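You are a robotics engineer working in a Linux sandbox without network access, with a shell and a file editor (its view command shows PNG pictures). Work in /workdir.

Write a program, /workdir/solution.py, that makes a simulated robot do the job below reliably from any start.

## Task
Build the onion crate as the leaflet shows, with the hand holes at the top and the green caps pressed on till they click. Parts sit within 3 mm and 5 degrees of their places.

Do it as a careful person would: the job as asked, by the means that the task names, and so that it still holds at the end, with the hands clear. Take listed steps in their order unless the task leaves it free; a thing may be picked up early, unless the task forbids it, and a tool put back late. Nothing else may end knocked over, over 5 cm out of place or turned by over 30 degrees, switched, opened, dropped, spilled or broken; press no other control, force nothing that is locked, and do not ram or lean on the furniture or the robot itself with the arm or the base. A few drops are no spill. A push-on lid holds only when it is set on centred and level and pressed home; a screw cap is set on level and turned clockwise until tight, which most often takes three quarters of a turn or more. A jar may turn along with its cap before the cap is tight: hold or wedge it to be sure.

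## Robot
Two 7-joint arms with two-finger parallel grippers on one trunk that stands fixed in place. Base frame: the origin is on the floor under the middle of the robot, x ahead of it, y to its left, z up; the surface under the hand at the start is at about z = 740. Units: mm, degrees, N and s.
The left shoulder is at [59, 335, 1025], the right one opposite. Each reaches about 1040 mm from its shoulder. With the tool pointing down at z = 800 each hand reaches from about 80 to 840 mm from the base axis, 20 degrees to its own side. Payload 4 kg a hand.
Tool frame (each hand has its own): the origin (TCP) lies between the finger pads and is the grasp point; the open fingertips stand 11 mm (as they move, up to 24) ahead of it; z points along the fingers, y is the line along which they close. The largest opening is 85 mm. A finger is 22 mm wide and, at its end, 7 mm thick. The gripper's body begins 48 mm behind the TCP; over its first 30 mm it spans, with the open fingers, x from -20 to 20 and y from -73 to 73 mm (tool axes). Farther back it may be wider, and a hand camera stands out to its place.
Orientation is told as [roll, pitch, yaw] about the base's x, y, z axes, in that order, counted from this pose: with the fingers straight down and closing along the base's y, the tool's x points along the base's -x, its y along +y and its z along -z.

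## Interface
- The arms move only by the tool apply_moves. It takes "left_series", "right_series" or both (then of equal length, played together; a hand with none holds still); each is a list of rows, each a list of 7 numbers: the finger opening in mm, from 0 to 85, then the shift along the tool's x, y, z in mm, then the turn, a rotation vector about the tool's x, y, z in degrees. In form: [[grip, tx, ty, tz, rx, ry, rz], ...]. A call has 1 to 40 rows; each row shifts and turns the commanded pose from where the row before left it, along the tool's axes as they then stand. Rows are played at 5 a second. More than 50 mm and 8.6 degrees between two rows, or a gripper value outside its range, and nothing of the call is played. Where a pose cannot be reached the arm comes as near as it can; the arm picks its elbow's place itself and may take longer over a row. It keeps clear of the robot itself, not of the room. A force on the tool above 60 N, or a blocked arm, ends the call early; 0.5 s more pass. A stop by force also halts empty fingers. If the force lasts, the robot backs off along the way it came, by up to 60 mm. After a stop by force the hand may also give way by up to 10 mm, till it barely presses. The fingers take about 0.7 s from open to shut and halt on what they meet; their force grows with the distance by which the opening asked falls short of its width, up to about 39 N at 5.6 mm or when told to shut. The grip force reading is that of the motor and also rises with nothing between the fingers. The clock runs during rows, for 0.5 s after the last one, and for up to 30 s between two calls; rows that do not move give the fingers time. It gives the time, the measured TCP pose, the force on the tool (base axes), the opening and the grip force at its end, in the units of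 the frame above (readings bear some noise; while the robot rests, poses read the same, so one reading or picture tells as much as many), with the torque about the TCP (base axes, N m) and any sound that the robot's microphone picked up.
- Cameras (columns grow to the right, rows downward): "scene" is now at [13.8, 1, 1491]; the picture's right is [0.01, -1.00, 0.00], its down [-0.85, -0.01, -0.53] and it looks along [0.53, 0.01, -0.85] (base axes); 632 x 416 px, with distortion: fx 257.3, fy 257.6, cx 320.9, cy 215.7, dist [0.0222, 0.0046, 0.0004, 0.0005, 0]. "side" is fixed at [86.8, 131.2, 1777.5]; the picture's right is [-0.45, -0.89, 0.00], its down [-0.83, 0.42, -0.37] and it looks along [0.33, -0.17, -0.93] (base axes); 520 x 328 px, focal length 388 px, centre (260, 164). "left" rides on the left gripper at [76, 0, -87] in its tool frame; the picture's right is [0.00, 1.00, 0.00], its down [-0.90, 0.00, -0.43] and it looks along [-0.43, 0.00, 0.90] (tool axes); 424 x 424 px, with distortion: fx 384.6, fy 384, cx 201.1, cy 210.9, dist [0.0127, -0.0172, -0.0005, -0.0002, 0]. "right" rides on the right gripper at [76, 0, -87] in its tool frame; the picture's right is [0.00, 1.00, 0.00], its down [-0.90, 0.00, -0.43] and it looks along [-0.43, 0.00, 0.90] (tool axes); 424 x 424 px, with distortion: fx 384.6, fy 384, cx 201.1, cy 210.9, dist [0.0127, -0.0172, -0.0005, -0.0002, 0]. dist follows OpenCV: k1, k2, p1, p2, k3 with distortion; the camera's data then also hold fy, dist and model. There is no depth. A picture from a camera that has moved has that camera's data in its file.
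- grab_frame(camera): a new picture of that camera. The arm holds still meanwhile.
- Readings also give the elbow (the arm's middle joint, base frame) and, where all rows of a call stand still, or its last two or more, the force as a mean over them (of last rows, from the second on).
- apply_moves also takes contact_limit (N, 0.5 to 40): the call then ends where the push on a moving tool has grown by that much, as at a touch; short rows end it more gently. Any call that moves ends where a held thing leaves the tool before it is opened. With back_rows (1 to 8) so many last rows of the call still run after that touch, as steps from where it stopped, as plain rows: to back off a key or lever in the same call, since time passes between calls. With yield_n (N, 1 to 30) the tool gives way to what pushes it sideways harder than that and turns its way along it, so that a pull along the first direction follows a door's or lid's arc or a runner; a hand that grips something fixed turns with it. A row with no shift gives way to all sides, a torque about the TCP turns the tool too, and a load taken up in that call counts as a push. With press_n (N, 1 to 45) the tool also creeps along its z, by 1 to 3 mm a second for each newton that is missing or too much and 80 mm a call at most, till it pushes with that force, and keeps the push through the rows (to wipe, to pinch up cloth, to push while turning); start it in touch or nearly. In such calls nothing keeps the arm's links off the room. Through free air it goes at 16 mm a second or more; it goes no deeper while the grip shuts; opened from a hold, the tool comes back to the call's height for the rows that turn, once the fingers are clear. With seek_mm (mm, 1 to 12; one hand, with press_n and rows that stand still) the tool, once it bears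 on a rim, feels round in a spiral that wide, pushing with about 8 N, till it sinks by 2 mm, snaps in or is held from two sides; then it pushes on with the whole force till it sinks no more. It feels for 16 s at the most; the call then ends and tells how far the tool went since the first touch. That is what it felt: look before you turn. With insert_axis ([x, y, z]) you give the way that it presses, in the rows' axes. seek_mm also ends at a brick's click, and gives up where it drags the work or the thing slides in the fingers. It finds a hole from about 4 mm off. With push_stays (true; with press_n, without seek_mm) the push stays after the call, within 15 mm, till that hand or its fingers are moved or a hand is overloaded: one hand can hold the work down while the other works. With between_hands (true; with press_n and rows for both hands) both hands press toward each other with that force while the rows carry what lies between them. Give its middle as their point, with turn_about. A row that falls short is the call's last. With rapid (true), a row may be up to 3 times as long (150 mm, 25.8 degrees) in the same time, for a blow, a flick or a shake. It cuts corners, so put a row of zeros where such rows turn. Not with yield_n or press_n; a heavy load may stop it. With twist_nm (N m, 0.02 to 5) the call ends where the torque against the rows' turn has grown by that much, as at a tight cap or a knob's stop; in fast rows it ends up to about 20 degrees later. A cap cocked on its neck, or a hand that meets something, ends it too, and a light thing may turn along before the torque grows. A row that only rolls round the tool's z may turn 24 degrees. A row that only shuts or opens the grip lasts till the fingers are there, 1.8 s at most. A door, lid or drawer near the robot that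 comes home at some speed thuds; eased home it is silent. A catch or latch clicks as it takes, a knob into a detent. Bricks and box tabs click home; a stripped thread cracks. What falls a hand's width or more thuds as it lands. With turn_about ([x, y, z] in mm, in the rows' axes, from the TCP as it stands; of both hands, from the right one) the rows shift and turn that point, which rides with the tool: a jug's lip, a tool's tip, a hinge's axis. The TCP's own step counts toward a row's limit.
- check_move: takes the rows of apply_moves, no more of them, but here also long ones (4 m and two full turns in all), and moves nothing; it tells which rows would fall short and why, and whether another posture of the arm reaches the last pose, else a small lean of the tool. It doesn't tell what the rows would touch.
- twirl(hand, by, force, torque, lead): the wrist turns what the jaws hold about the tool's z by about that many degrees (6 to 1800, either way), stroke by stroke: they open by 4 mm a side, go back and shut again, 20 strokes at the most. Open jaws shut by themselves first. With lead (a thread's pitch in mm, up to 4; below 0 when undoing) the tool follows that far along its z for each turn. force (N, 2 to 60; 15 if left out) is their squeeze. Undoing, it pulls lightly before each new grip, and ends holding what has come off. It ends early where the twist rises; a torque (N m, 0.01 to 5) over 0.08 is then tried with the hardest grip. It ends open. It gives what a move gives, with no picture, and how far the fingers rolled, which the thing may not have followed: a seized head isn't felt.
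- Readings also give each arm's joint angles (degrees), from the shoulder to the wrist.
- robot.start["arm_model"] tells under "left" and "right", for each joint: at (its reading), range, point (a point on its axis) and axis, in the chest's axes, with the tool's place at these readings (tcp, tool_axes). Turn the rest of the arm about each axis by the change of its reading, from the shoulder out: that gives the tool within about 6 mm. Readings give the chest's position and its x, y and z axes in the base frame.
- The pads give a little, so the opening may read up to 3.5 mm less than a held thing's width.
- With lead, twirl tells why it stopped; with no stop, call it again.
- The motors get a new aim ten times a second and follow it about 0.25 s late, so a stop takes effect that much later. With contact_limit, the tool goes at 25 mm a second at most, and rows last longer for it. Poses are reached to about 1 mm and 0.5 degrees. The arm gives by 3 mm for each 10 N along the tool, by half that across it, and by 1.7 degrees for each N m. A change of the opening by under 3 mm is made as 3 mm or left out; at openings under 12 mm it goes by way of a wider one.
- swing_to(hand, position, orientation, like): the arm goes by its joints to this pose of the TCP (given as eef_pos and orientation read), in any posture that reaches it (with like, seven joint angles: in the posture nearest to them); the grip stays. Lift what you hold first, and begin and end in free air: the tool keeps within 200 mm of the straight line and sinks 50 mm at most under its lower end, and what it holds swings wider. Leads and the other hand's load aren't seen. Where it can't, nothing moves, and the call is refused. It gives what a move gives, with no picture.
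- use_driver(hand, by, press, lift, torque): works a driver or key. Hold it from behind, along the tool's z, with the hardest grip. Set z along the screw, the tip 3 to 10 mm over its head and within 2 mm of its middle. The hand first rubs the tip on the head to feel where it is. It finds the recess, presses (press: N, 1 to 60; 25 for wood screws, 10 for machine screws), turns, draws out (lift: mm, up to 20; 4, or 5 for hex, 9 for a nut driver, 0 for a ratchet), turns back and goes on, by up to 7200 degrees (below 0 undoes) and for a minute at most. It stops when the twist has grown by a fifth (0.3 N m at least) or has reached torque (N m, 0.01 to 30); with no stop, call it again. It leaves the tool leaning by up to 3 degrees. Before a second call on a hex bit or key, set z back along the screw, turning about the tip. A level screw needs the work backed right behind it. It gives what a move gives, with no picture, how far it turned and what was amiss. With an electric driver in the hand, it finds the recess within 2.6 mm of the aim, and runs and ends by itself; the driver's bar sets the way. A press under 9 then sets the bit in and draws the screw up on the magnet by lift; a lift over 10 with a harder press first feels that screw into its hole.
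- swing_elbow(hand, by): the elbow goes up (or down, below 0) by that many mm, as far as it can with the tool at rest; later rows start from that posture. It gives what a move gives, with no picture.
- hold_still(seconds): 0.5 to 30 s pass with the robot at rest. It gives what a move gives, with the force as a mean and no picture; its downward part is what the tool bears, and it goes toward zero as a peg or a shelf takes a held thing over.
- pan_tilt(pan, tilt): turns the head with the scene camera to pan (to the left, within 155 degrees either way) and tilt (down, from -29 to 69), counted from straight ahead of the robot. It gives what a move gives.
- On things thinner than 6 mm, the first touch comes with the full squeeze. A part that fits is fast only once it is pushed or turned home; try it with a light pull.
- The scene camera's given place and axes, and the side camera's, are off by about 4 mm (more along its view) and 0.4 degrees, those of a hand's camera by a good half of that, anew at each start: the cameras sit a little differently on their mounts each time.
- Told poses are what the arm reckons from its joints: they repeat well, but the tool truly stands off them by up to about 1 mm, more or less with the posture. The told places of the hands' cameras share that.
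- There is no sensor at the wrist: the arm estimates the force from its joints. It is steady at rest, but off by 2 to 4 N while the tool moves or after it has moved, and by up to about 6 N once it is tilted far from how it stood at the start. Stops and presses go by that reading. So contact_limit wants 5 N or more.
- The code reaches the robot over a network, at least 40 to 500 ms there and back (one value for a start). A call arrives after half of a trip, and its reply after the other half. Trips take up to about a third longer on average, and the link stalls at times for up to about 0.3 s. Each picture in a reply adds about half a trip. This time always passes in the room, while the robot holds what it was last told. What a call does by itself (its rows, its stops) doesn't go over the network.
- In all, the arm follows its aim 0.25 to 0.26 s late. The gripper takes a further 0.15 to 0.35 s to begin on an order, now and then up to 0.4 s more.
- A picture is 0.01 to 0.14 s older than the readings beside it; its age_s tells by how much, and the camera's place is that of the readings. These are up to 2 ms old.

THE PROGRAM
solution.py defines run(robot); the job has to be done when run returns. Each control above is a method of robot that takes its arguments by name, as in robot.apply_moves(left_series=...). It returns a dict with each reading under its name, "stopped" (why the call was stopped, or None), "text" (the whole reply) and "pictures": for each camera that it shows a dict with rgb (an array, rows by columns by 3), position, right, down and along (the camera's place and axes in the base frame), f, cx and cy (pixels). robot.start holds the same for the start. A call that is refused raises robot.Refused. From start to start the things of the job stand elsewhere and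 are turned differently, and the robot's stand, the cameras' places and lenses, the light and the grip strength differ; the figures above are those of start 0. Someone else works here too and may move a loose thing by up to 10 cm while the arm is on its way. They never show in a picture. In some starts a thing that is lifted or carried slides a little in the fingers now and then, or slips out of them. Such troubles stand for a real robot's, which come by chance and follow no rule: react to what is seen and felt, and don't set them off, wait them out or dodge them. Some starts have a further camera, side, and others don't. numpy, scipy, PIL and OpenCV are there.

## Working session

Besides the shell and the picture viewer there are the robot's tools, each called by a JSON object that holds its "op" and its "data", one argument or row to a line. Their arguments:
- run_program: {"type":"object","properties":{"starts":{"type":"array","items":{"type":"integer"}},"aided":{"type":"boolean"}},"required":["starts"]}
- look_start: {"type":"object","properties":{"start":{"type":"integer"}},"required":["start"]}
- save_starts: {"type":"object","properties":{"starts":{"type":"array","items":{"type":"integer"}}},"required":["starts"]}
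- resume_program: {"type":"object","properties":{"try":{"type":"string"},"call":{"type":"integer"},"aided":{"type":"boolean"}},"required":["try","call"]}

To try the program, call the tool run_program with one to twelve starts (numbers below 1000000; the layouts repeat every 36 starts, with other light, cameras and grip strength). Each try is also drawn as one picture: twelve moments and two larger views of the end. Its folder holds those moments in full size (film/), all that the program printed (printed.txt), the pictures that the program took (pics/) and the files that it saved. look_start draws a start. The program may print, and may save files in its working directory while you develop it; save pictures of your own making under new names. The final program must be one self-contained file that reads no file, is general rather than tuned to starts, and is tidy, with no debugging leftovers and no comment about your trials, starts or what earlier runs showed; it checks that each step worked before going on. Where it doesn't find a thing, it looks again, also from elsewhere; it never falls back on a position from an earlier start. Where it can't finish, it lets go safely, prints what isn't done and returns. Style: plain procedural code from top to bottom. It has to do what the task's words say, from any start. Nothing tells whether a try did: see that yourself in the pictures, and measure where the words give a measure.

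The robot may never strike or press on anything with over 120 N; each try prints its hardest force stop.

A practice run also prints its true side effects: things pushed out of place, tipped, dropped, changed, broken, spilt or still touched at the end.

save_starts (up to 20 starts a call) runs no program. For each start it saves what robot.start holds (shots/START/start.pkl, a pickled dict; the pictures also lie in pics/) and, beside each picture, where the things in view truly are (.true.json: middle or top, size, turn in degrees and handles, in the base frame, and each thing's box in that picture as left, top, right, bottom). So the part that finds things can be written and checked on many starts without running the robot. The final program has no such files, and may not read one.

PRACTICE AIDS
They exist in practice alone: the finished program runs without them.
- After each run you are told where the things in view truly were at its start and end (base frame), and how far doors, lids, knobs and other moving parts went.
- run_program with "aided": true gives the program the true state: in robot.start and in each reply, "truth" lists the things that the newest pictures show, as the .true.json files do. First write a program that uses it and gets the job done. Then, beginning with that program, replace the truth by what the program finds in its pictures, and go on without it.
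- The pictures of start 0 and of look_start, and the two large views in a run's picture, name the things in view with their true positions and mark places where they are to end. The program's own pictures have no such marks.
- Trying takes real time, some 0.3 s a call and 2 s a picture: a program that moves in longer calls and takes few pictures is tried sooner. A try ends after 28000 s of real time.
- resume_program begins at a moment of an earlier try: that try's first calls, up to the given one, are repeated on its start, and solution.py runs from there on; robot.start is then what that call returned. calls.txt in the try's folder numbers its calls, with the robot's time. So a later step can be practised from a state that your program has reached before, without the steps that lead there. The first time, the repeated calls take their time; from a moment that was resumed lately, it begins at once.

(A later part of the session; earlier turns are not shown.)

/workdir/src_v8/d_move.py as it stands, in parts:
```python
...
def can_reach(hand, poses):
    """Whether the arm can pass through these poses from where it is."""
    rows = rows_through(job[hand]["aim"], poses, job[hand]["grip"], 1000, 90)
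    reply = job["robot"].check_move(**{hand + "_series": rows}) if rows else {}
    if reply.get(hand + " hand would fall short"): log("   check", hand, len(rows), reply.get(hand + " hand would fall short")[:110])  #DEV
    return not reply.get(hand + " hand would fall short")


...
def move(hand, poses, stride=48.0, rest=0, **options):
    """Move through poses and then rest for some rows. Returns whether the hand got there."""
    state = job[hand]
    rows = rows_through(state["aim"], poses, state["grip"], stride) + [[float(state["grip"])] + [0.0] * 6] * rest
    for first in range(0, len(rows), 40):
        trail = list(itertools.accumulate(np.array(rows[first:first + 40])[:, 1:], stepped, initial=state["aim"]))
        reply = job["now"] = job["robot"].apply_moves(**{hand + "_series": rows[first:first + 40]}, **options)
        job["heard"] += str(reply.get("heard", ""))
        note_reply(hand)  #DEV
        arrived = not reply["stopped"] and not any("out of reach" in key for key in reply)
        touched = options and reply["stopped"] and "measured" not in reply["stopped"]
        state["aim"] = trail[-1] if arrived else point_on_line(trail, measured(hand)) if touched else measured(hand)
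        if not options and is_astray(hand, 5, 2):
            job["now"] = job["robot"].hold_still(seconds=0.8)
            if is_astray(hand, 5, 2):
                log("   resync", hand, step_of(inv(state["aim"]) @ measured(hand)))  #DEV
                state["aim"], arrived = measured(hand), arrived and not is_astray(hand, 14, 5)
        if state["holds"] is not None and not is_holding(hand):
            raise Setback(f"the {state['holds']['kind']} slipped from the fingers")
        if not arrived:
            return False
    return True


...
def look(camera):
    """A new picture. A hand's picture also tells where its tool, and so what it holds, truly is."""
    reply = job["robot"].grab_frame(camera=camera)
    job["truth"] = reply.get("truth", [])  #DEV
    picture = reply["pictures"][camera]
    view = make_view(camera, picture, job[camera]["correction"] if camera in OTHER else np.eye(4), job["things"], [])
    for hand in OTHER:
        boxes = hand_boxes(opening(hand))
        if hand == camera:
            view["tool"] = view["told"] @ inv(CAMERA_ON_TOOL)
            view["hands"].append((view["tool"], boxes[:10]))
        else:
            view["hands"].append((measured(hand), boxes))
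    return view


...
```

View /workdir/view/e032a.png

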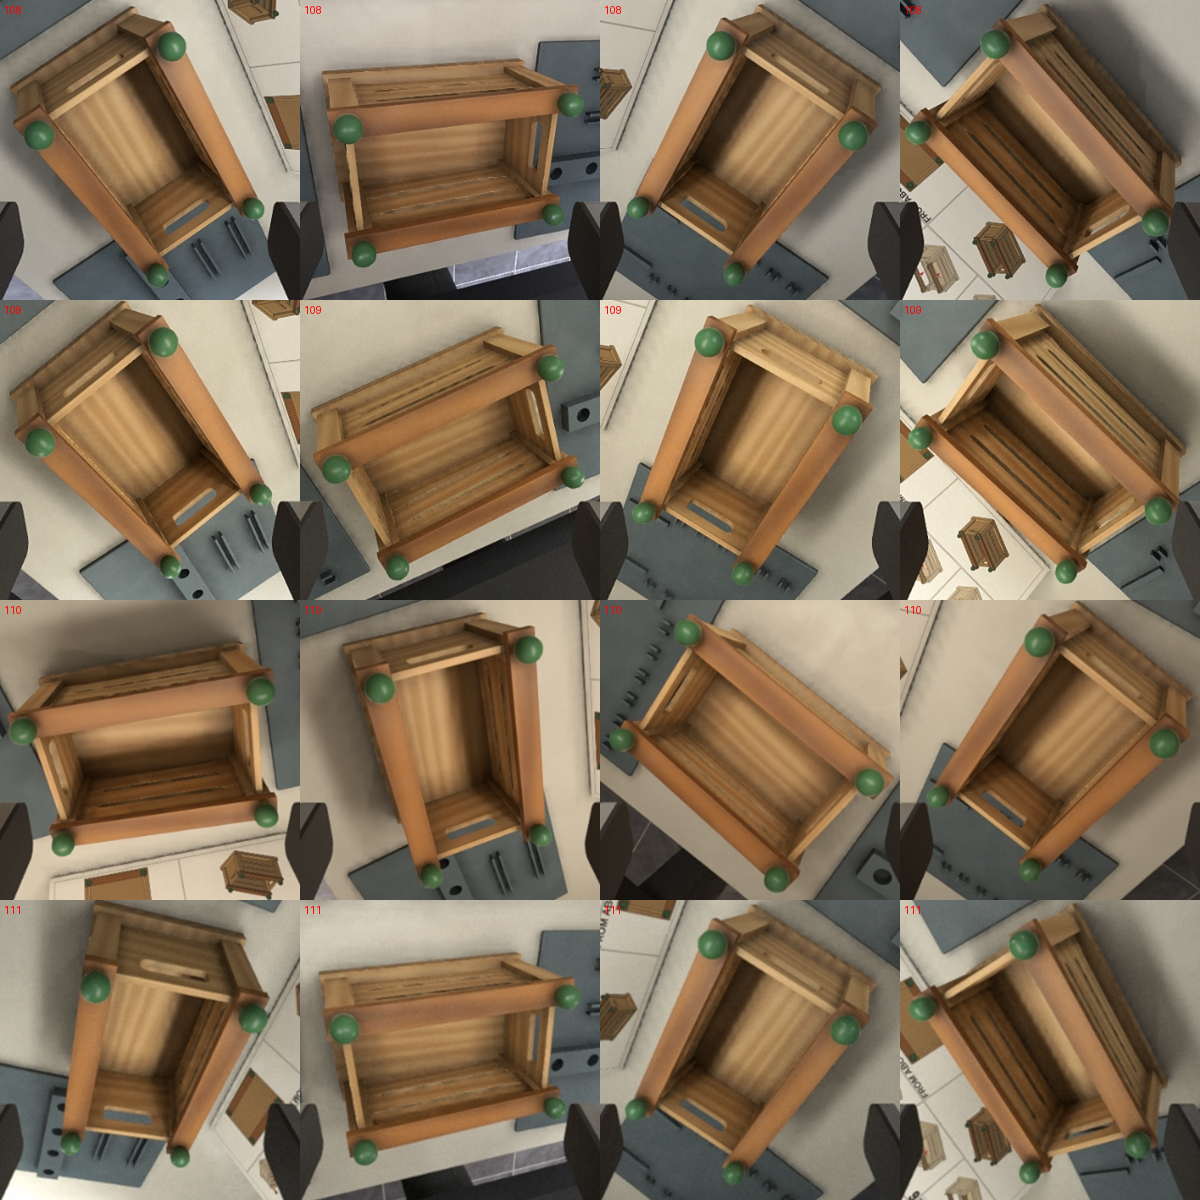

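View /workdir/view/e032b.png

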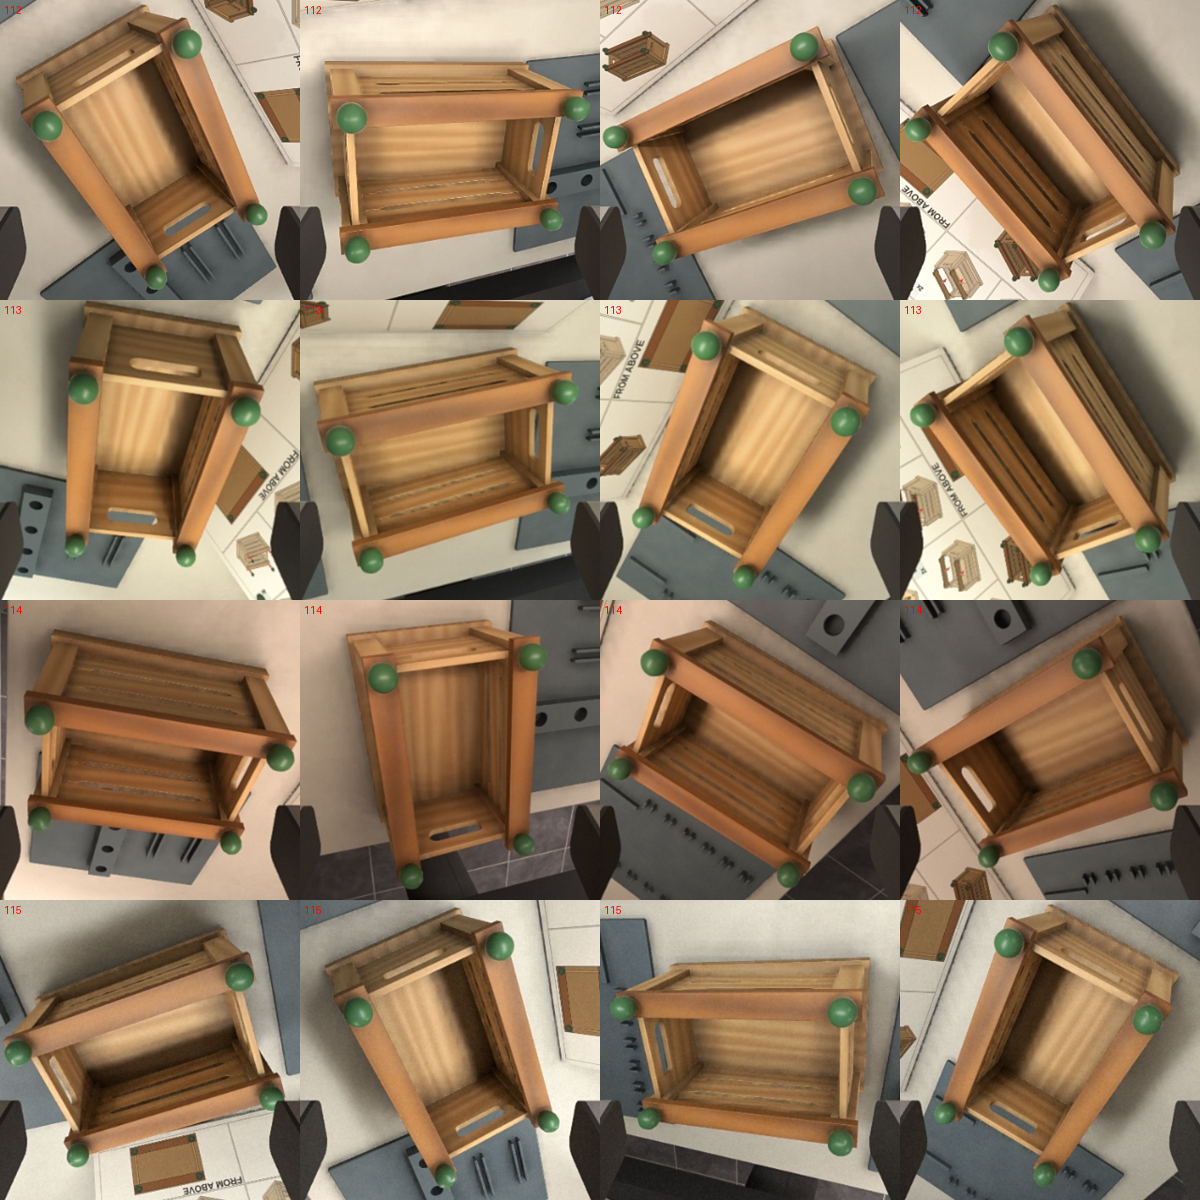

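View /workdir/view/e032c.png

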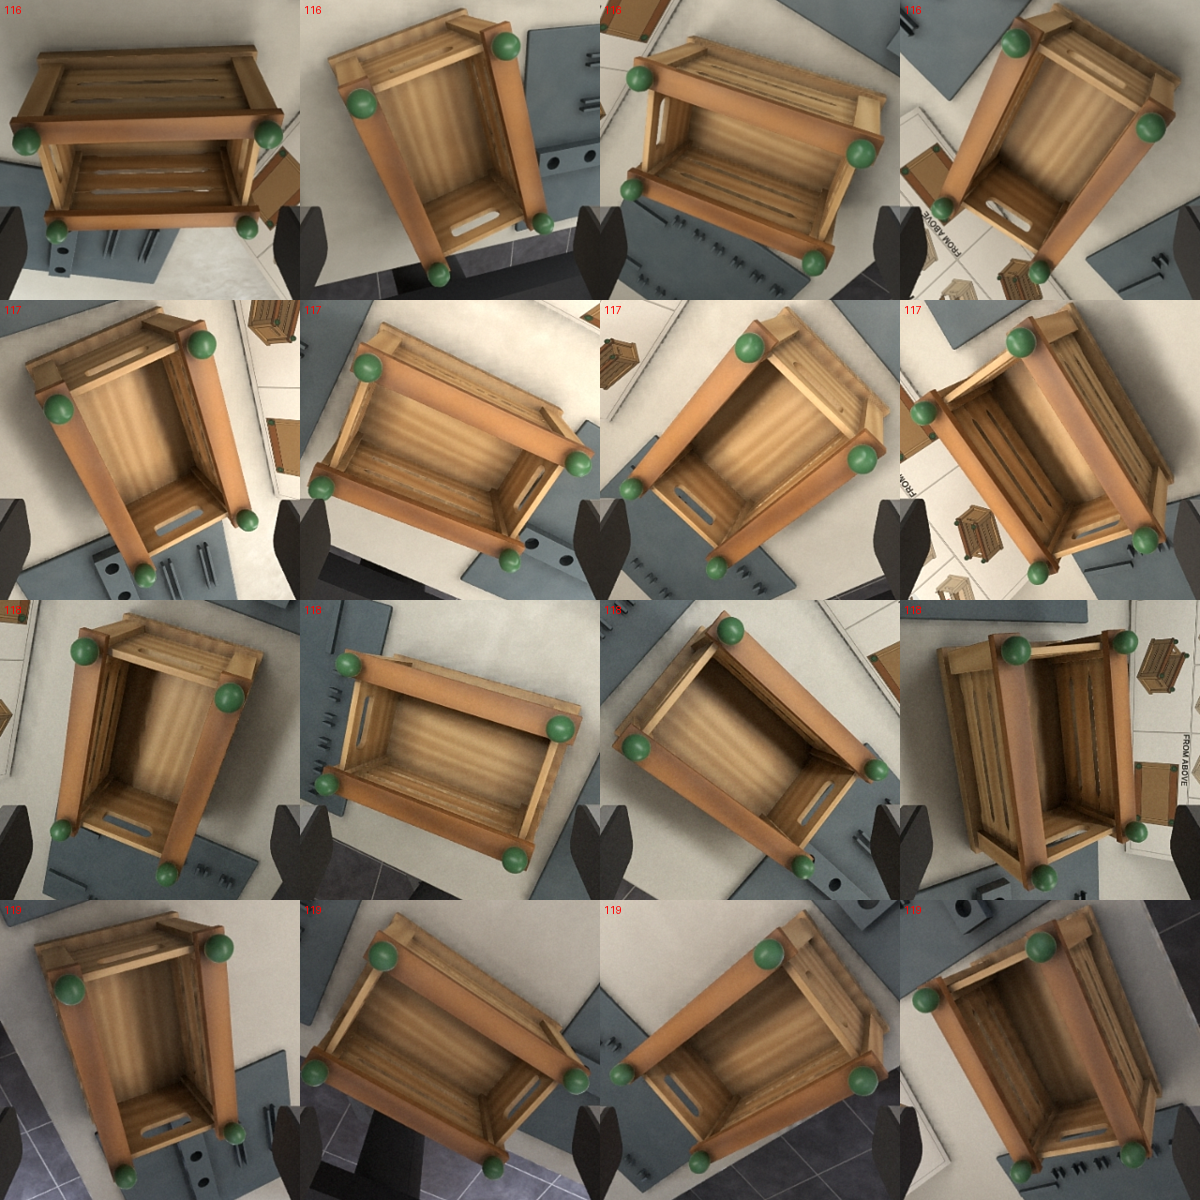

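View /workdir/runs/032_start118/film.png

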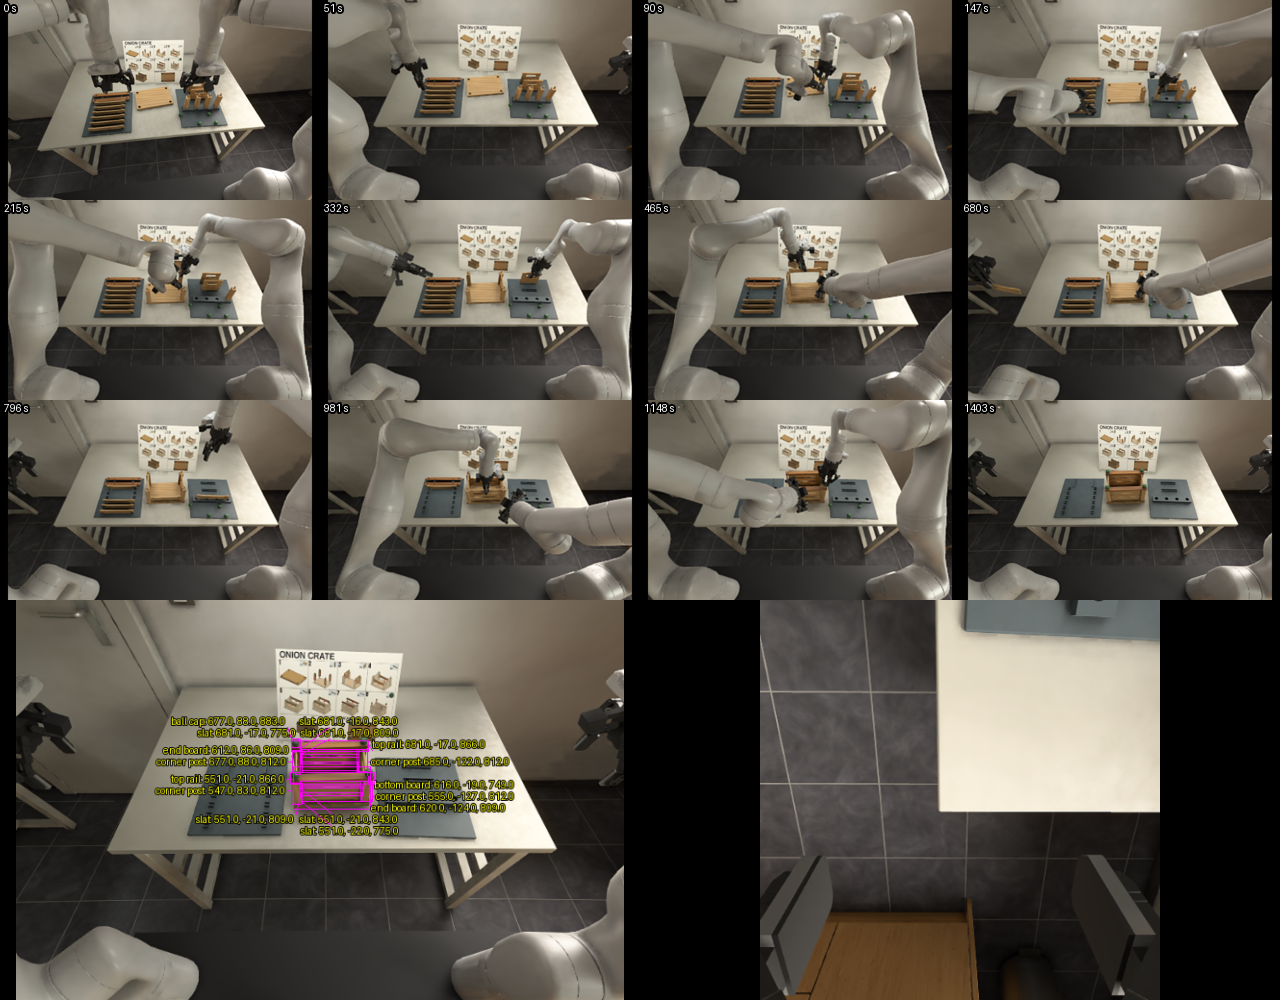

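```bash
cd /workdir; grep -l "cannot be put in" runs/*/printed.txt; awk '{print $1,$2,$4}' runs/032_start118/calls.txt | sed -n 180,520p | tr '\n' ';' | sed 's/apply_moves/m/g; s/grab_frame/G/g; s/check_move/c/g' | cut -c1-6000
```

```text
runs/018_start3/printed.txt
runs/023_start2/printed.txt
runs/024_start75/printed.txt
runs/032_start116/printed.txt
runs/032_start118/printed.txt
180 288.7 m;181 292.0 m;182 292.1 G;183 292.3 G;184 293.4 m;185 294.7 m;186 294.8 G;187 295.0 G;188 296.2 m;189 297.5 m;190 297.6 G;191 297.8 G;192 303.4 m;193 305.2 m;194 306.1 m;195 308.3 m;196 309.7 m;197 311.1 m;198 311.2 G;199 311.6 G;200 315.3 m;201 315.6 c;202 317.6 m;203 317.7 c;204 323.1 m;205 324.3 m;206 324.4 c;207 326.0 m;208 326.2 G;209 327.7 m;210 329.9 m;211 332.0 m;212 333.2 m;213 337.4 m;214 337.5 G;215 337.7 G;216 338.9 m;217 342.0 m;218 342.1 G;219 342.3 G;220 343.5 m;221 344.8 m;222 344.9 G;223 345.0 G;224 350.8 m;225 352.7 m;226 353.5 m;227 355.5 m;228 356.8 m;229 358.2 m;230 358.3 G;231 358.5 G;232 365.2 m;233 367.0 m;234 367.8 m;235 368.8 m;236 374.5 swing_to;237 379.8 m;238 380.1 c;239 385.4 m;240 385.5 c;241 387.4 m;242 387.5 G;243 389.0 m;244 391.2 m;245 393.1 m;246 394.3 m;247 400.7 m;248 400.9 G;249 401.0 G;250 402.3 m;251 405.5 m;252 405.7 G;253 405.9 G;254 407.1 m;255 408.3 m;256 408.4 G;257 408.6 G;258 411.3 m;259 411.4 G;260 411.6 G;261 416.4 m;262 418.1 m;263 418.9 m;264 420.7 m;265 421.9 m;266 423.5 m;267 423.6 G;268 423.8 G;269 431.6 m;270 431.9 c;271 434.0 m;272 434.1 c;273 436.0 m;274 436.1 G;275 437.6 m;276 439.9 m;277 441.7 m;278 442.9 m;279 449.3 m;280 449.4 G;281 449.8 G;282 451.3 m;283 454.3 m;284 454.4 G;285 454.6 G;286 456.0 m;287 457.3 m;288 457.4 G;289 457.6 G;290 460.2 m;291 460.4 G;292 460.5 G;293 462.2 m;294 462.3 G;295 462.5 G;296 464.6 m;297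 465.8 m;298 466.1 G;299 466.3 G;300 467.6 m;301 468.9 m;302 469.0 G;303 469.2 G;304 472.0 m;305 472.1 G;306 472.2 G;307 474.3 m;308 474.5 G;309 474.7 G;310 479.8 m;311 480.1 c;312 485.5 m;313 485.6 G;314 489.3 m;315 495.7 m;316 503.6 m;317 505.4 m;318 506.6 m;319 508.2 m;320 513.6 m;321 513.9 c;322 517.5 m;323 517.6 G;324 518.8 c;325 521.0 m;326 521.1 G;327 521.8 c;328 524.8 m;329 524.9 G;330 525.4 c;331 528.9 m;332 529.0 G;333 529.5 c;334 532.9 m;335 533.0 G;336 540.1 m;337 540.4 c;338 545.5 m;339 545.6 c;340 547.5 m;341 547.5 G;342 549.1 m;343 551.5 m;344 553.5 m;345 554.9 m;346 561.3 m;347 561.4 G;348 561.6 G;349 562.9 m;350 566.2 m;351 566.4 G;352 566.5 G;353 567.9 m;354 569.1 m;355 569.2 G;356 569.4 G;357 572.1 m;358 572.2 G;359 572.4 G;360 573.9 m;361 574.0 G;362 574.2 G;363 578.4 m;364 578.6 c;365 583.9 m;366 584.0 G;367 587.3 m;368 593.0 m;369 600.8 m;370 602.6 m;371 603.8 m;372 605.4 m;373 610.7 m;374 611.0 c;375 614.6 m;376 614.7 G;377 615.8 c;378 618.0 m;379 618.1 G;380 618.6 c;381 621.6 m;382 621.8 G;383 622.3 c;384 625.7 m;385 625.8 G;386 626.3 c;387 629.7 m;388 629.8 G;389 638.1 m;390 638.4 c;391 643.5 m;392 643.6 c;393 645.4 m;394 645.5 G;395 647.0 m;396 649.3 m;397 651.1 m;398 652.5 m;399 658.9 m;400 659.0 G;401 659.2 G;402 660.7 m;403 663.9 m;404 664.0 G;405 664.2 G;406 665.4 m;407 666.6 m;408 666.8 G;409 666.9 G;410 668.4 m;411 669.7 m;412 669.8 G;413 670.0 G;414 672.7 m;415 672.8 G;416 673.0 G;417 674.6 m;418 674.7 G;419 674.9 G;420 680.0 m;421 684.2 swing_to;422 684.5 c;423 689.6 m;424 689.7 G;425 693.3 m;426 698.9 m;427 706.5 m;428 708.3 m;429 709.5 m;430 711.2 m;431 716.4 m;432 716.8 c;433 720.4 m;434 720.6 G;435 721.6 c;436 723.8 m;437 724.0 G;438 724.6 c;439 727.6 m;440 727.7 G;441 728.4 c;442 731.8 m;443 731.9 G;444 732.4 c;445 735.8 m;446 735.9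 G;447 748.6 m;448 748.8 c;449 750.6 m;450 750.7 G;451 752.2 m;452 754.6 m;453 756.4 m;454 757.6 m;455 762.2 m;456 769.4 m;457 771.5 m;458 772.7 m;459 774.1 m;460 779.3 m;461 779.6 c;462 784.0 m;463 784.1 G;464 788.5 m;465 789.2 c;466 791.6 m;467 791.7 G;468 792.2 c;469 795.7 m;470 795.8 G;471 796.5 c;472 799.9 m;473 800.0 G;474 800.5 c;475 803.5 m;476 803.6 G;477 814.2 m;478 819.9 m;479 820.3 c;480 824.7 m;481 824.8 c;482 826.4 m;483 826.5 G;484 828.0 m;485 830.3 m;486 832.1 m;487 833.3 m;488 836.7 m;489 836.8 G;490 837.0 G;491 838.0 m;492 841.2 m;493 841.3 G;494 841.5 G;495 844.0 m;496 844.1 G;497 844.3 G;498 849.3 m;499 851.4 m;500 852.2 m;501 854.0 m;502 855.2 m;503 856.9 m;504 857.0 G;505 857.1 G;506 861.8 m;507 862.1 c;508 864.5 m;509 864.6 c;510 866.4 m;511 866.5 G;512 868.0 m;513 870.3 m;514 873.1 m;515 874.3 m;516 877.5 m;517 877.6 G;518 877.8 G;519 879.2 m;520 882.5 m;
```

```bash
cd /workdir && cat tools/grid.py | head -30; ls runs/032_start118/pics/*.png | xargs -n1 basename | tr '\n' ' ' | cut -c1-4000
```

```text
import cv2,sys,numpy as np
# grid.py out cols scale [rot] files...
out,cols,sc,rot=sys.argv[1],int(sys.argv[2]),float(sys.argv[3]),int(sys.argv[4])
ims=[]
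for f in sys.argv[5:]:
    im=cv2.imread(f)
    if rot: im=im[::-1,::-1]
    im=cv2.resize(im,None,fx=sc,fy=sc,interpolation=cv2.INTER_CUBIC if sc>1 else cv2.INTER_AREA)
    cv2.putText(im,f.split('/')[-1][:-4],(3,14),0,0.45,(0,255,255),1)
    ims.append(im)
H=max(i.shape[0] for i in ims);W=max(i.shape[1] for i in ims)
ims=[cv2.copyMakeBorder(i,0,H-i.shape[0],0,W-i.shape[1],0) for i in ims]
while len(ims)%cols: ims.append(np.zeros_like(ims[0]))
cv2.imwrite(out,np.vstack([np.hstack(ims[i:i+cols]) for i in range(0,len(ims),cols)]))
000_left.png 000_right.png 000_scene.png 000_side.png 006_scene.png 008_right.png 011_right.png 013_right.png 016_right.png 018_right.png 022_left.png 025_left.png 027_left.png 030_left.png 032_left.png 036_left.png 046_right.png 054_right.png 055_left.png 059_right.png 060_left.png 063_right.png 064_left.png 073_right.png 074_left.png 080_right.png 094_left.png 101_right.png 108_right.png 109_left.png 113_right.png 114_left.png 117_right.png 118_left.png 126_right.png 127_left.png 139_right.png 146_right.png 147_left.png 150_right.png 151_left.png 155_right.png 156_left.png 163_right.png 164_left.png 171_right.png 178_right.png 179_left.png 183_right.png 184_left.png 187_right.png 188_left.png 196_right.png 197_left.png 203_right.png 210_right.png 211_left.png 214_right.png 215_left.png 218_right.png 219_left.png 223_right.png 224_left.png 231_right.png 232_left.png 242_right.png 249_right.png 250_left.png 253_right.png 254_left.png 257_right.png 258_left.png 266_right.png 267_left.png 279_left.png 286_left.png 287_right.png 290_left.png 291_right.png 294_left.png 295_right.png 297_left.png 298_right.png 306_left.png 307_right.png 313_left.png 320_left.png 321_right.png 324_left.png 325_right.png 328_left.png 329_right.png 331_left.png 332_right.png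 334_left.png 335_right.png 339_left.png 340_right.png 343_left.png 344_right.png 346_left.png 347_right.png 349_left.png 350_right.png 354_right.png 366_left.png 369_left.png 372_left.png 375_left.png 378_left.png 385_left.png 391_left.png 392_right.png 395_left.png 396_right.png 399_left.png 400_right.png 402_left.png 403_right.png 405_left.png 406_right.png 411_right.png 422_left.png 425_left.png 428_left.png 431_left.png 434_left.png 441_left.png 447_left.png 448_right.png 451_left.png 452_right.png 455_left.png 456_right.png 459_left.png 460_right.png 462_left.png 463_right.png 465_left.png 466_right.png 472_right.png 483_left.png 486_left.png 489_left.png 492_left.png 495_left.png 499_left.png 513_left.png 517_right.png 521_right.png 524_right.png 527_right.png 534_left.png 540_left.png 541_right.png 545_left.png 546_right.png 548_left.png 549_right.png 556_left.png 557_right.png 563_left.png 569_left.png 570_right.png 574_left.png 575_right.png 578_left.png 579_right.png 582_left.png 583_right.png 585_left.png 586_right.png 593_left.png 594_right.png 600_left.png 606_left.png 607_right.png 610_left.png 611_right.png 614_left.png 615_right.png 618_left.png 619_right.png 626_left.png 627_right.png 633_left.png 639_left.png 640_right.png 643_left.png 644_right.png 647_left.png 648_right.png 650_left.png 651_right.png 659_left.png 660_right.png 666_left.png 672_left.png 673_right.png 676_left.png 677_right.png 679_left.png 680_right.png 687_left.png 688_right.png 694_left.png 701_left.png 702_right.png 705_left.png 706_right.png 709_left.png 710_right.png 713_left.png 714_right.png 721_left.png 722_right.png 728_left.png 734_left.png 735_right.png 738_left.png 739_right.png 747_left.png 748_right.png 752_right.png 755_right.png 758_right.png 761_right.png 767_right.png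 771_right.png 774_right.png 775_left.png 779_right.png 780_left.png 783_right.png 784_left.png 786_right.png 787_left.png 789_right.png 790_left.png 793_right.png 794_left.png 804_right.png 807_right.png 810_right.png 813_right.png 819_right.png 824_right.png 827_right.png 828_left.png 831_right.png 832_left.png 842_right.png 845_right.png 848_right.png 851_right.png 857_right.png 862_right.png 865_right.png 866_left.png 869_right.png 870_left.png 881_right.png 884_right.png 887_right.png 890_right.png 897_right.png 902_right.png 905_right.png 906_left.png 909_right.png 910_left.png 922_right.png 925_right.png 928_right.png 931_right.png 
```

```bash
cd /workdir/runs/032_start118/pics && python3 /workdir/tools/grid.py /workdir/view/s118.png 4 0.75 1 328_left.png 329_right.png 331_left.png 332_right.png 334_left.png 335_right.png 343_left.png 344_right.png 346_left.png 347_right.png 349_left.png 350_right.png 402_left.png 403_right.png 405_left.png 406_right.png
```

```text
(no output)
```

View /workdir/view/s118.png

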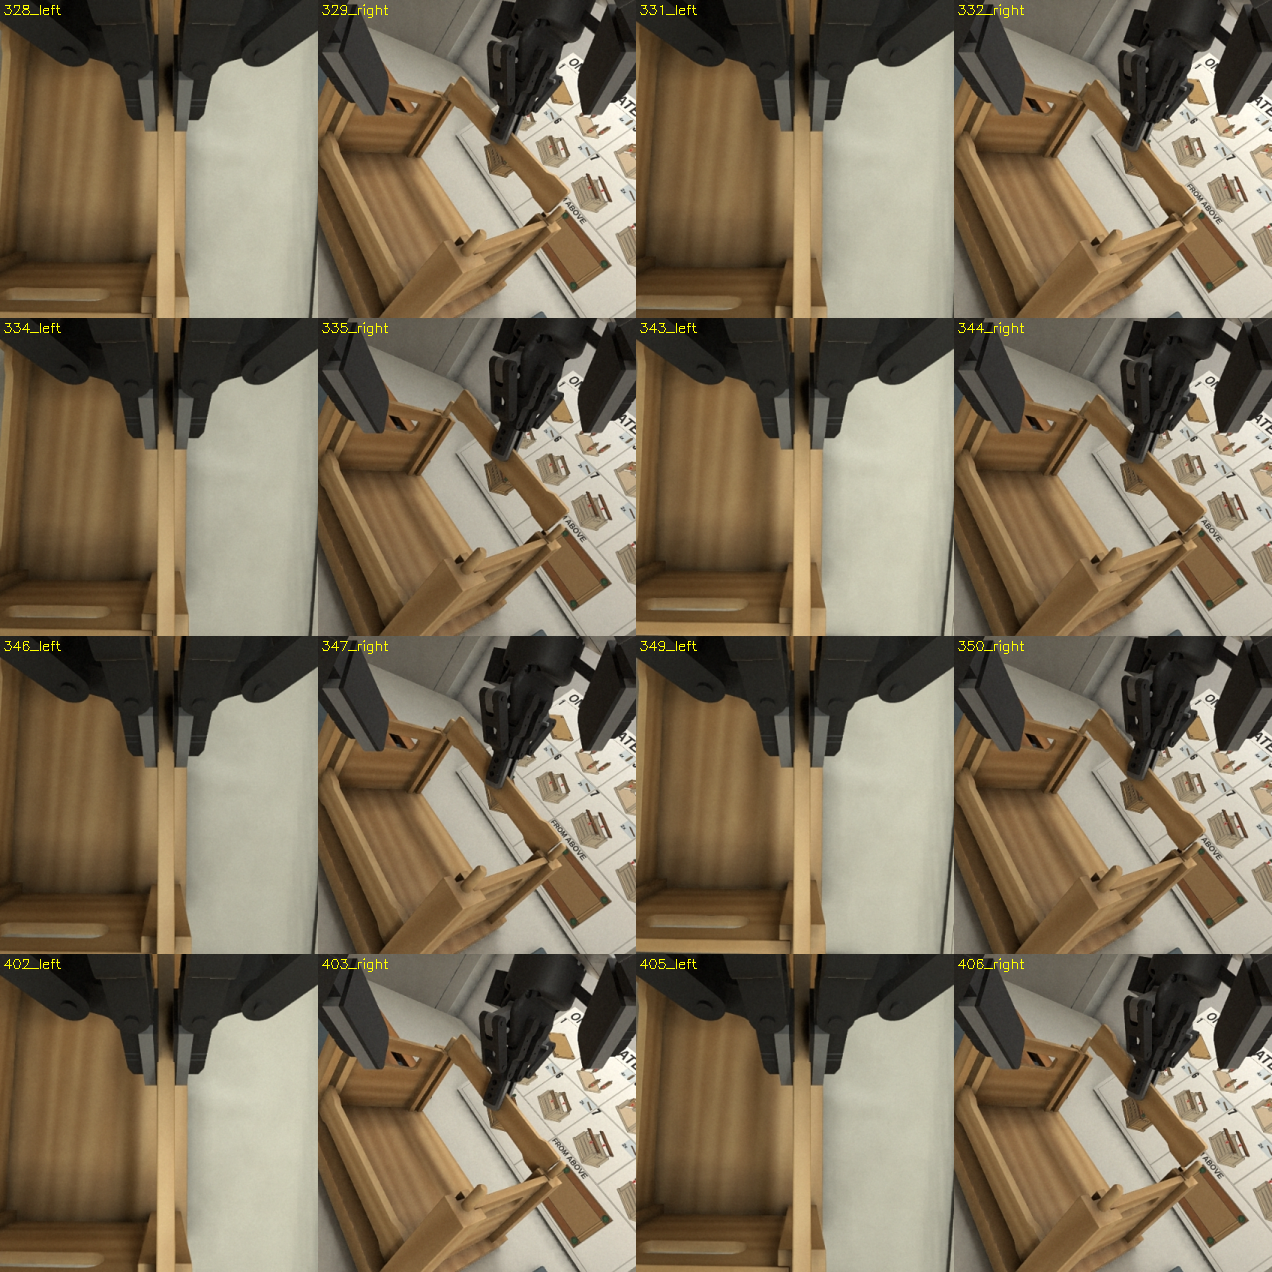

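```bash
cd /workdir && cat src/dev.py && grep -n "DEV" src/g_put.py | cut -c1-260 && df -h . | tail -1 && tools/build.sh dev
```

```text
# ---- development hooks
import pickle, time
np.set_printoptions(precision=2, suppress=True, linewidth=200)
LOG = open("log.txt", "w")
KEPT = [0]
def log(*a):
    print("%6.1f" % job["now"]["time_s"], *[round(float(x), 2) if isinstance(x, (float, np.floating)) else x for x in a], file=LOG, flush=True)
def keep(name, views):
    KEPT[0] += 1
    slim = lambda p: {k: v for k, v in p.items() if k in ("kind", "pose", "found", "shown", "placed")}
    out = []
    for v in views:
        d = {k: x for k, x in v.items() if k not in ("image", "parts", "edge maps", "colours")}
        d["png"] = cv2.imencode(".png", np.round(v["image"] * 255).astype(np.uint8))[1]
        d["parts"] = [slim(p) for p in v["parts"]]
        out.append(d)
    pickle.dump(out, open("k%03d_%s.pkl" % (KEPT[0], name.replace(" ", "_")), "wb"))

def note_reply(hand):
    r = job["now"]
    for key in set(r) - set(job["robot"].start):
        if not any(w in key for w in ("mean force", "joints allow", "stopped in row", "truth", "stops so far")): log("   NEW", key, str(r[key])[:150])
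    if r["stopped"] and "as much as was asked" not in r["stopped"]: log("   STOP", r["stopped"][:200])
def truth_near(kind, point, reply=None):
    name = {"post": "corner post", "rail": "top rail", "cap": "ball cap", "board": "bottom board"}.get(kind, kind)
    t = [x for x in job.get("truth", []) if x["name"] == name]
    if not t: return None
    t = min(t, key=lambda x: norm(np.array(x["centre"]) - point))
    return np.array(t["centre"]) - point, t["yaw"], t["tilt"]
RESUME, DROP = None, {}
def checkpoint(steps):
    state = {k: v for k, v in job.items() if k not in ("robot", "now", "truth")}
    n = job["robot"].calls
    pickle.dump((state, steps), open("s%04d.pkl" % n, "wb"))
    log("CHECKPOINT call", n, steps[0][0]["kind"], len(steps[0]), "cpu", time.process_time())
def resume(steps):
    return job.pop("steps", steps)
class Proxy:
    def __init__(self, robot):
        self.robot, self.calls, self.start, self.Refused = robot, 0, robot.start, robot.Refused
        self.rng = np.random.default_rng(int(time.time() * 1000) % 1000003)
    def __getattr__(self, name):
        def call(**k):
            self.calls += 1
            return getattr(self.robot, name)(**k)
        return call
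    def apply_moves(self, **k):
        self.calls += 1
        hand = "left" if "left_series" in k else "right"
        rows, part = k[hand + "_series"], job[hand]["holds"]
        if part is not None and DROP and rows[0][0] == 0:
            if "drop" not in part:
                part["drop"] = self.rng.integers(*DROP.get("rows", (3, 42))) if self.rng.random() < DROP.get(part["kind"], 0) else 1e9
            if part["drop"] < len(rows) and (part["pose"][2, 3] > 880 or "contact_limit" not in k):
                n, part["drop"] = int(part["drop"]), 1e9
                wide = float(job[hand]["width"] + 8)
                on = (rows + [[0.0] * 7] * 2)[n:n + 2]
                new = rows[:n] + [[wide] + r[1:] for r in on] + [[wide] + [0.0] * 6] * 3 + [[0.0] * 7] * 4
                for first in range(0, len(new), 40):
                    r = dict(self.robot.apply_moves(**{hand + "_series": new[first:first + 40]}))
                self.calls += first // 40
                log("INJECTED drop of", part["kind"], r[hand + "_eef_pos"], "on board", apply(inv(job["board"]["pose"]), r[hand + "_eef_pos"]), r.get("heard"))
                r["stopped"] = "the held thing left the tool; the commanded pose is now the measured one"
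                return r
            part["drop"] -= len(rows) * (part["drop"] >= len(rows))
        return self.robot.apply_moves(**k)
_run = run
def run(robot):
    global wake_up, get_ready
    robot = Proxy(robot)
    if RESUME:
        def wake_up(robot):
            state, steps = pickle.load(open("/workdir/runs/%s/s%04d.pkl" % RESUME, "rb"))
            job.update(state, robot=robot, steps=steps)
            robot.calls = RESUME[1]
            robot.start = job["now"] = robot.hold_still(seconds=0.5)
        get_ready = lambda *a: True
    _run(robot)
48:    log("  crate", crate_step[[0, 1, 5]], share, len(results), int(job["board"]["shown"]), watcher_step[:3])  #DEV
49:    if share <= 0.55: keep("nocrate", views)  #DEV
75:    before = part["pose"]  #DEV
79:    log("  held", step_of(inv(held["about"]) @ part["pose"] @ inv(before) @ held["about"]), "f", part["found"], int(part["shown"]), truth_near(part["kind"], middle_of(part)))  #DEV
80:    keep("held_" + part["kind"], views)  #DEV
107:        log("  off", step_of(inv(wanted) @ part["pose"]), aside)  #DEV
125:        log("down short", short)  #DEV
132:            log("then", aside, short, step_of(inv(seated(seat)) @ part["pose"]))  #DEV
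218:        log("placed", step_of(inv(seated(seat)) @ part["pose"]), found, aside, above, job["heard"], truth_near(part["kind"], middle_of(part)))  #DEV
219:        keep("placed_" + part["kind"], views)  #DEV
/dev/vda        252G   12G   70G  14% /
2446 solution.py
```

{"op": "run_program", "data": {
  "starts": [118,116],
  "aided": false
}}

```text
start 118: the program ran to its end; ended at 1114 s after 689 calls; force stops 0; side effects: none; picture: runs/033_start118/film.png
truly, at the start (base frame, mm): bottom board middle [677.0, -16.0, 749.0], turned -84.0 degrees; slat middle [460.0, 270.0, 765.0], turned -90.0 degrees; slat middle [498.0, 270.0, 765.0], turned -90.0 degrees; slat middle [536.0, 270.0, 765.0], turned -90.0 degrees; slat middle [574.0, 270.0, 765.0], turned -90.0 degrees; slat middle [612.0, 270.0, 765.0], turned -90.0 degrees; slat middle [650.0, 270.0, 765.0], turned -90.0 degrees; top rail middle [682.0, 270.0, 761.0], turned -90.0 degrees; top rail middle [730.0, 270.0, 761.0], turned -90.0 degrees; corner post middle [555.0, -218.0, 820.0], turned -92.0 degrees; corner post middle [553.0, -282.0, 820.0], turned -92.0 degrees; corner post middle [550.0, -345.0, 820.0], turned -92.0 degrees; corner post middle [547.0, -409.0, 820.0], turned -92.0 degrees; end board middle [631.0, -317.0, 799.0], turned -92.0 degrees; end board middle [696.0, -319.0, 799.0], turned -92.0 degrees; ball cap middle [511.0, -174.0, 759.0], turned 37.0 degrees
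truly, at the end (base frame, mm): bottom board middle [617.0, -21.0, 749.0], turned -88.0 degrees; slat middle [552.0, -23.0, 843.0], turned -88.0 degrees; slat middle [552.0, -23.0, 809.0], turned -88.0 degrees; slat middle [682.0, -18.0, 809.0], turned -88.0 degrees; slat middle [682.0, -19.0, 775.0], turned 92.0 degrees; slat middle [552.0, -24.0, 775.0], turned 92.0 degrees; slat middle [682.0, -18.0, 843.0], turned -88.0 degrees; top rail middle [552.0, -23.0, 866.0], turned 92.0 degrees; top rail middle [682.0, -19.0, 866.0], turned -88.0 degrees; corner post middle [548.0, 82.0, 812.0], turned -87.0 degrees; corner post middle [556.0, -129.0, 812.0], turned 2.0 degrees; corner post middle [686.0, -124.0, 812.0], turned 92.0 degrees; corner post middle [678.0, 86.0, 812.0], turned -178.0 degrees; end board middle [621.0, -126.0, 809.0], turned 2.0 degrees; end board middle [614.0, 84.0, 809.0], turned -178.0 degrees; ball cap middle [678.0, 86.0, 883.0], turned -53.0 degrees
Setback: the cap cannot be put in as it sits in the fingers
The crate is built.

start 116: the program ran to its end; ended at 920 s after 613 calls; force stops 0; side effects: none; picture: runs/033_start116/film.png
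truly, at the start (base frame, mm): bottom board middle [518.0, 54.0, 749.0], turned -163.0 degrees; slat middle [360.0, 370.0, 765.0], turned -90.0 degrees; slat middle [398.0, 370.0, 765.0], turned -90.0 degrees; slat middle [436.0, 370.0, 765.0], turned -90.0 degrees; slat middle [474.0, 370.0, 765.0], turned -90.0 degrees; slat middle [512.0, 370.0, 765.0], turned -90.0 degrees; slat middle [550.0, 370.0, 765.0], turned -90.0 degrees; top rail middle [582.0, 370.0, 761.0], turned -90.0 degrees; top rail middle [630.0, 370.0, 761.0], turned -90.0 degrees; corner post middle [442.0, -128.0, 820.0], turned -88.0 degrees; corner post middle [444.0, -192.0, 820.0], turned -88.0 degrees; corner post middle [446.0, -256.0, 820.0], turned -88.0 degrees; corner post middle [448.0, -320.0, 820.0], turned -88.0 degrees; end board middle [525.0, -221.0, 799.0], turned -88.0 degrees; end board middle [590.0, -219.0, 799.0], turned -88.0 degrees; ball cap middle [495.0, -134.0, 759.0], turned 21.0 degrees
truly, at the end (base frame, mm): bottom board middle [518.0, 54.0, 749.0], turned -163.0 degrees; slat middle [500.0, 116.0, 843.0], turned -163.0 degrees; slat middle [538.0, -9.0, 809.0], turned -163.0 degrees; slat middle [500.0, 116.0, 809.0], turned -163.0 degrees; slat middle [538.0, -9.0, 775.0], turned -163.0 degrees; slat middle [500.0, 116.0, 775.0], turned -163.0 degrees; slat middle [538.0, -9.0, 843.0], turned -163.0 degrees; top rail middle [500.0, 115.0, 866.0], turned -163.0 degrees; top rail middle [538.0, -9.0, 866.0], turned -163.0 degrees; corner post middle [638.0, 22.0, 812.0], turned 106.0 degrees; corner post middle [437.0, -40.0, 812.0], turned 18.0 degrees; corner post middle [600.0, 147.0, 812.0], turned -163.0 degrees; corner post middle [399.0, 85.0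, 812.0], turned -73.0 degrees; end board middle [418.0, 22.0, 809.0], turned -73.0 degrees; end board middle [619.0, 84.0, 809.0], turned -73.0 degrees; ball cap middle [601.0, 147.0, 883.0], turned -109.0 degrees
The crate is built.
```

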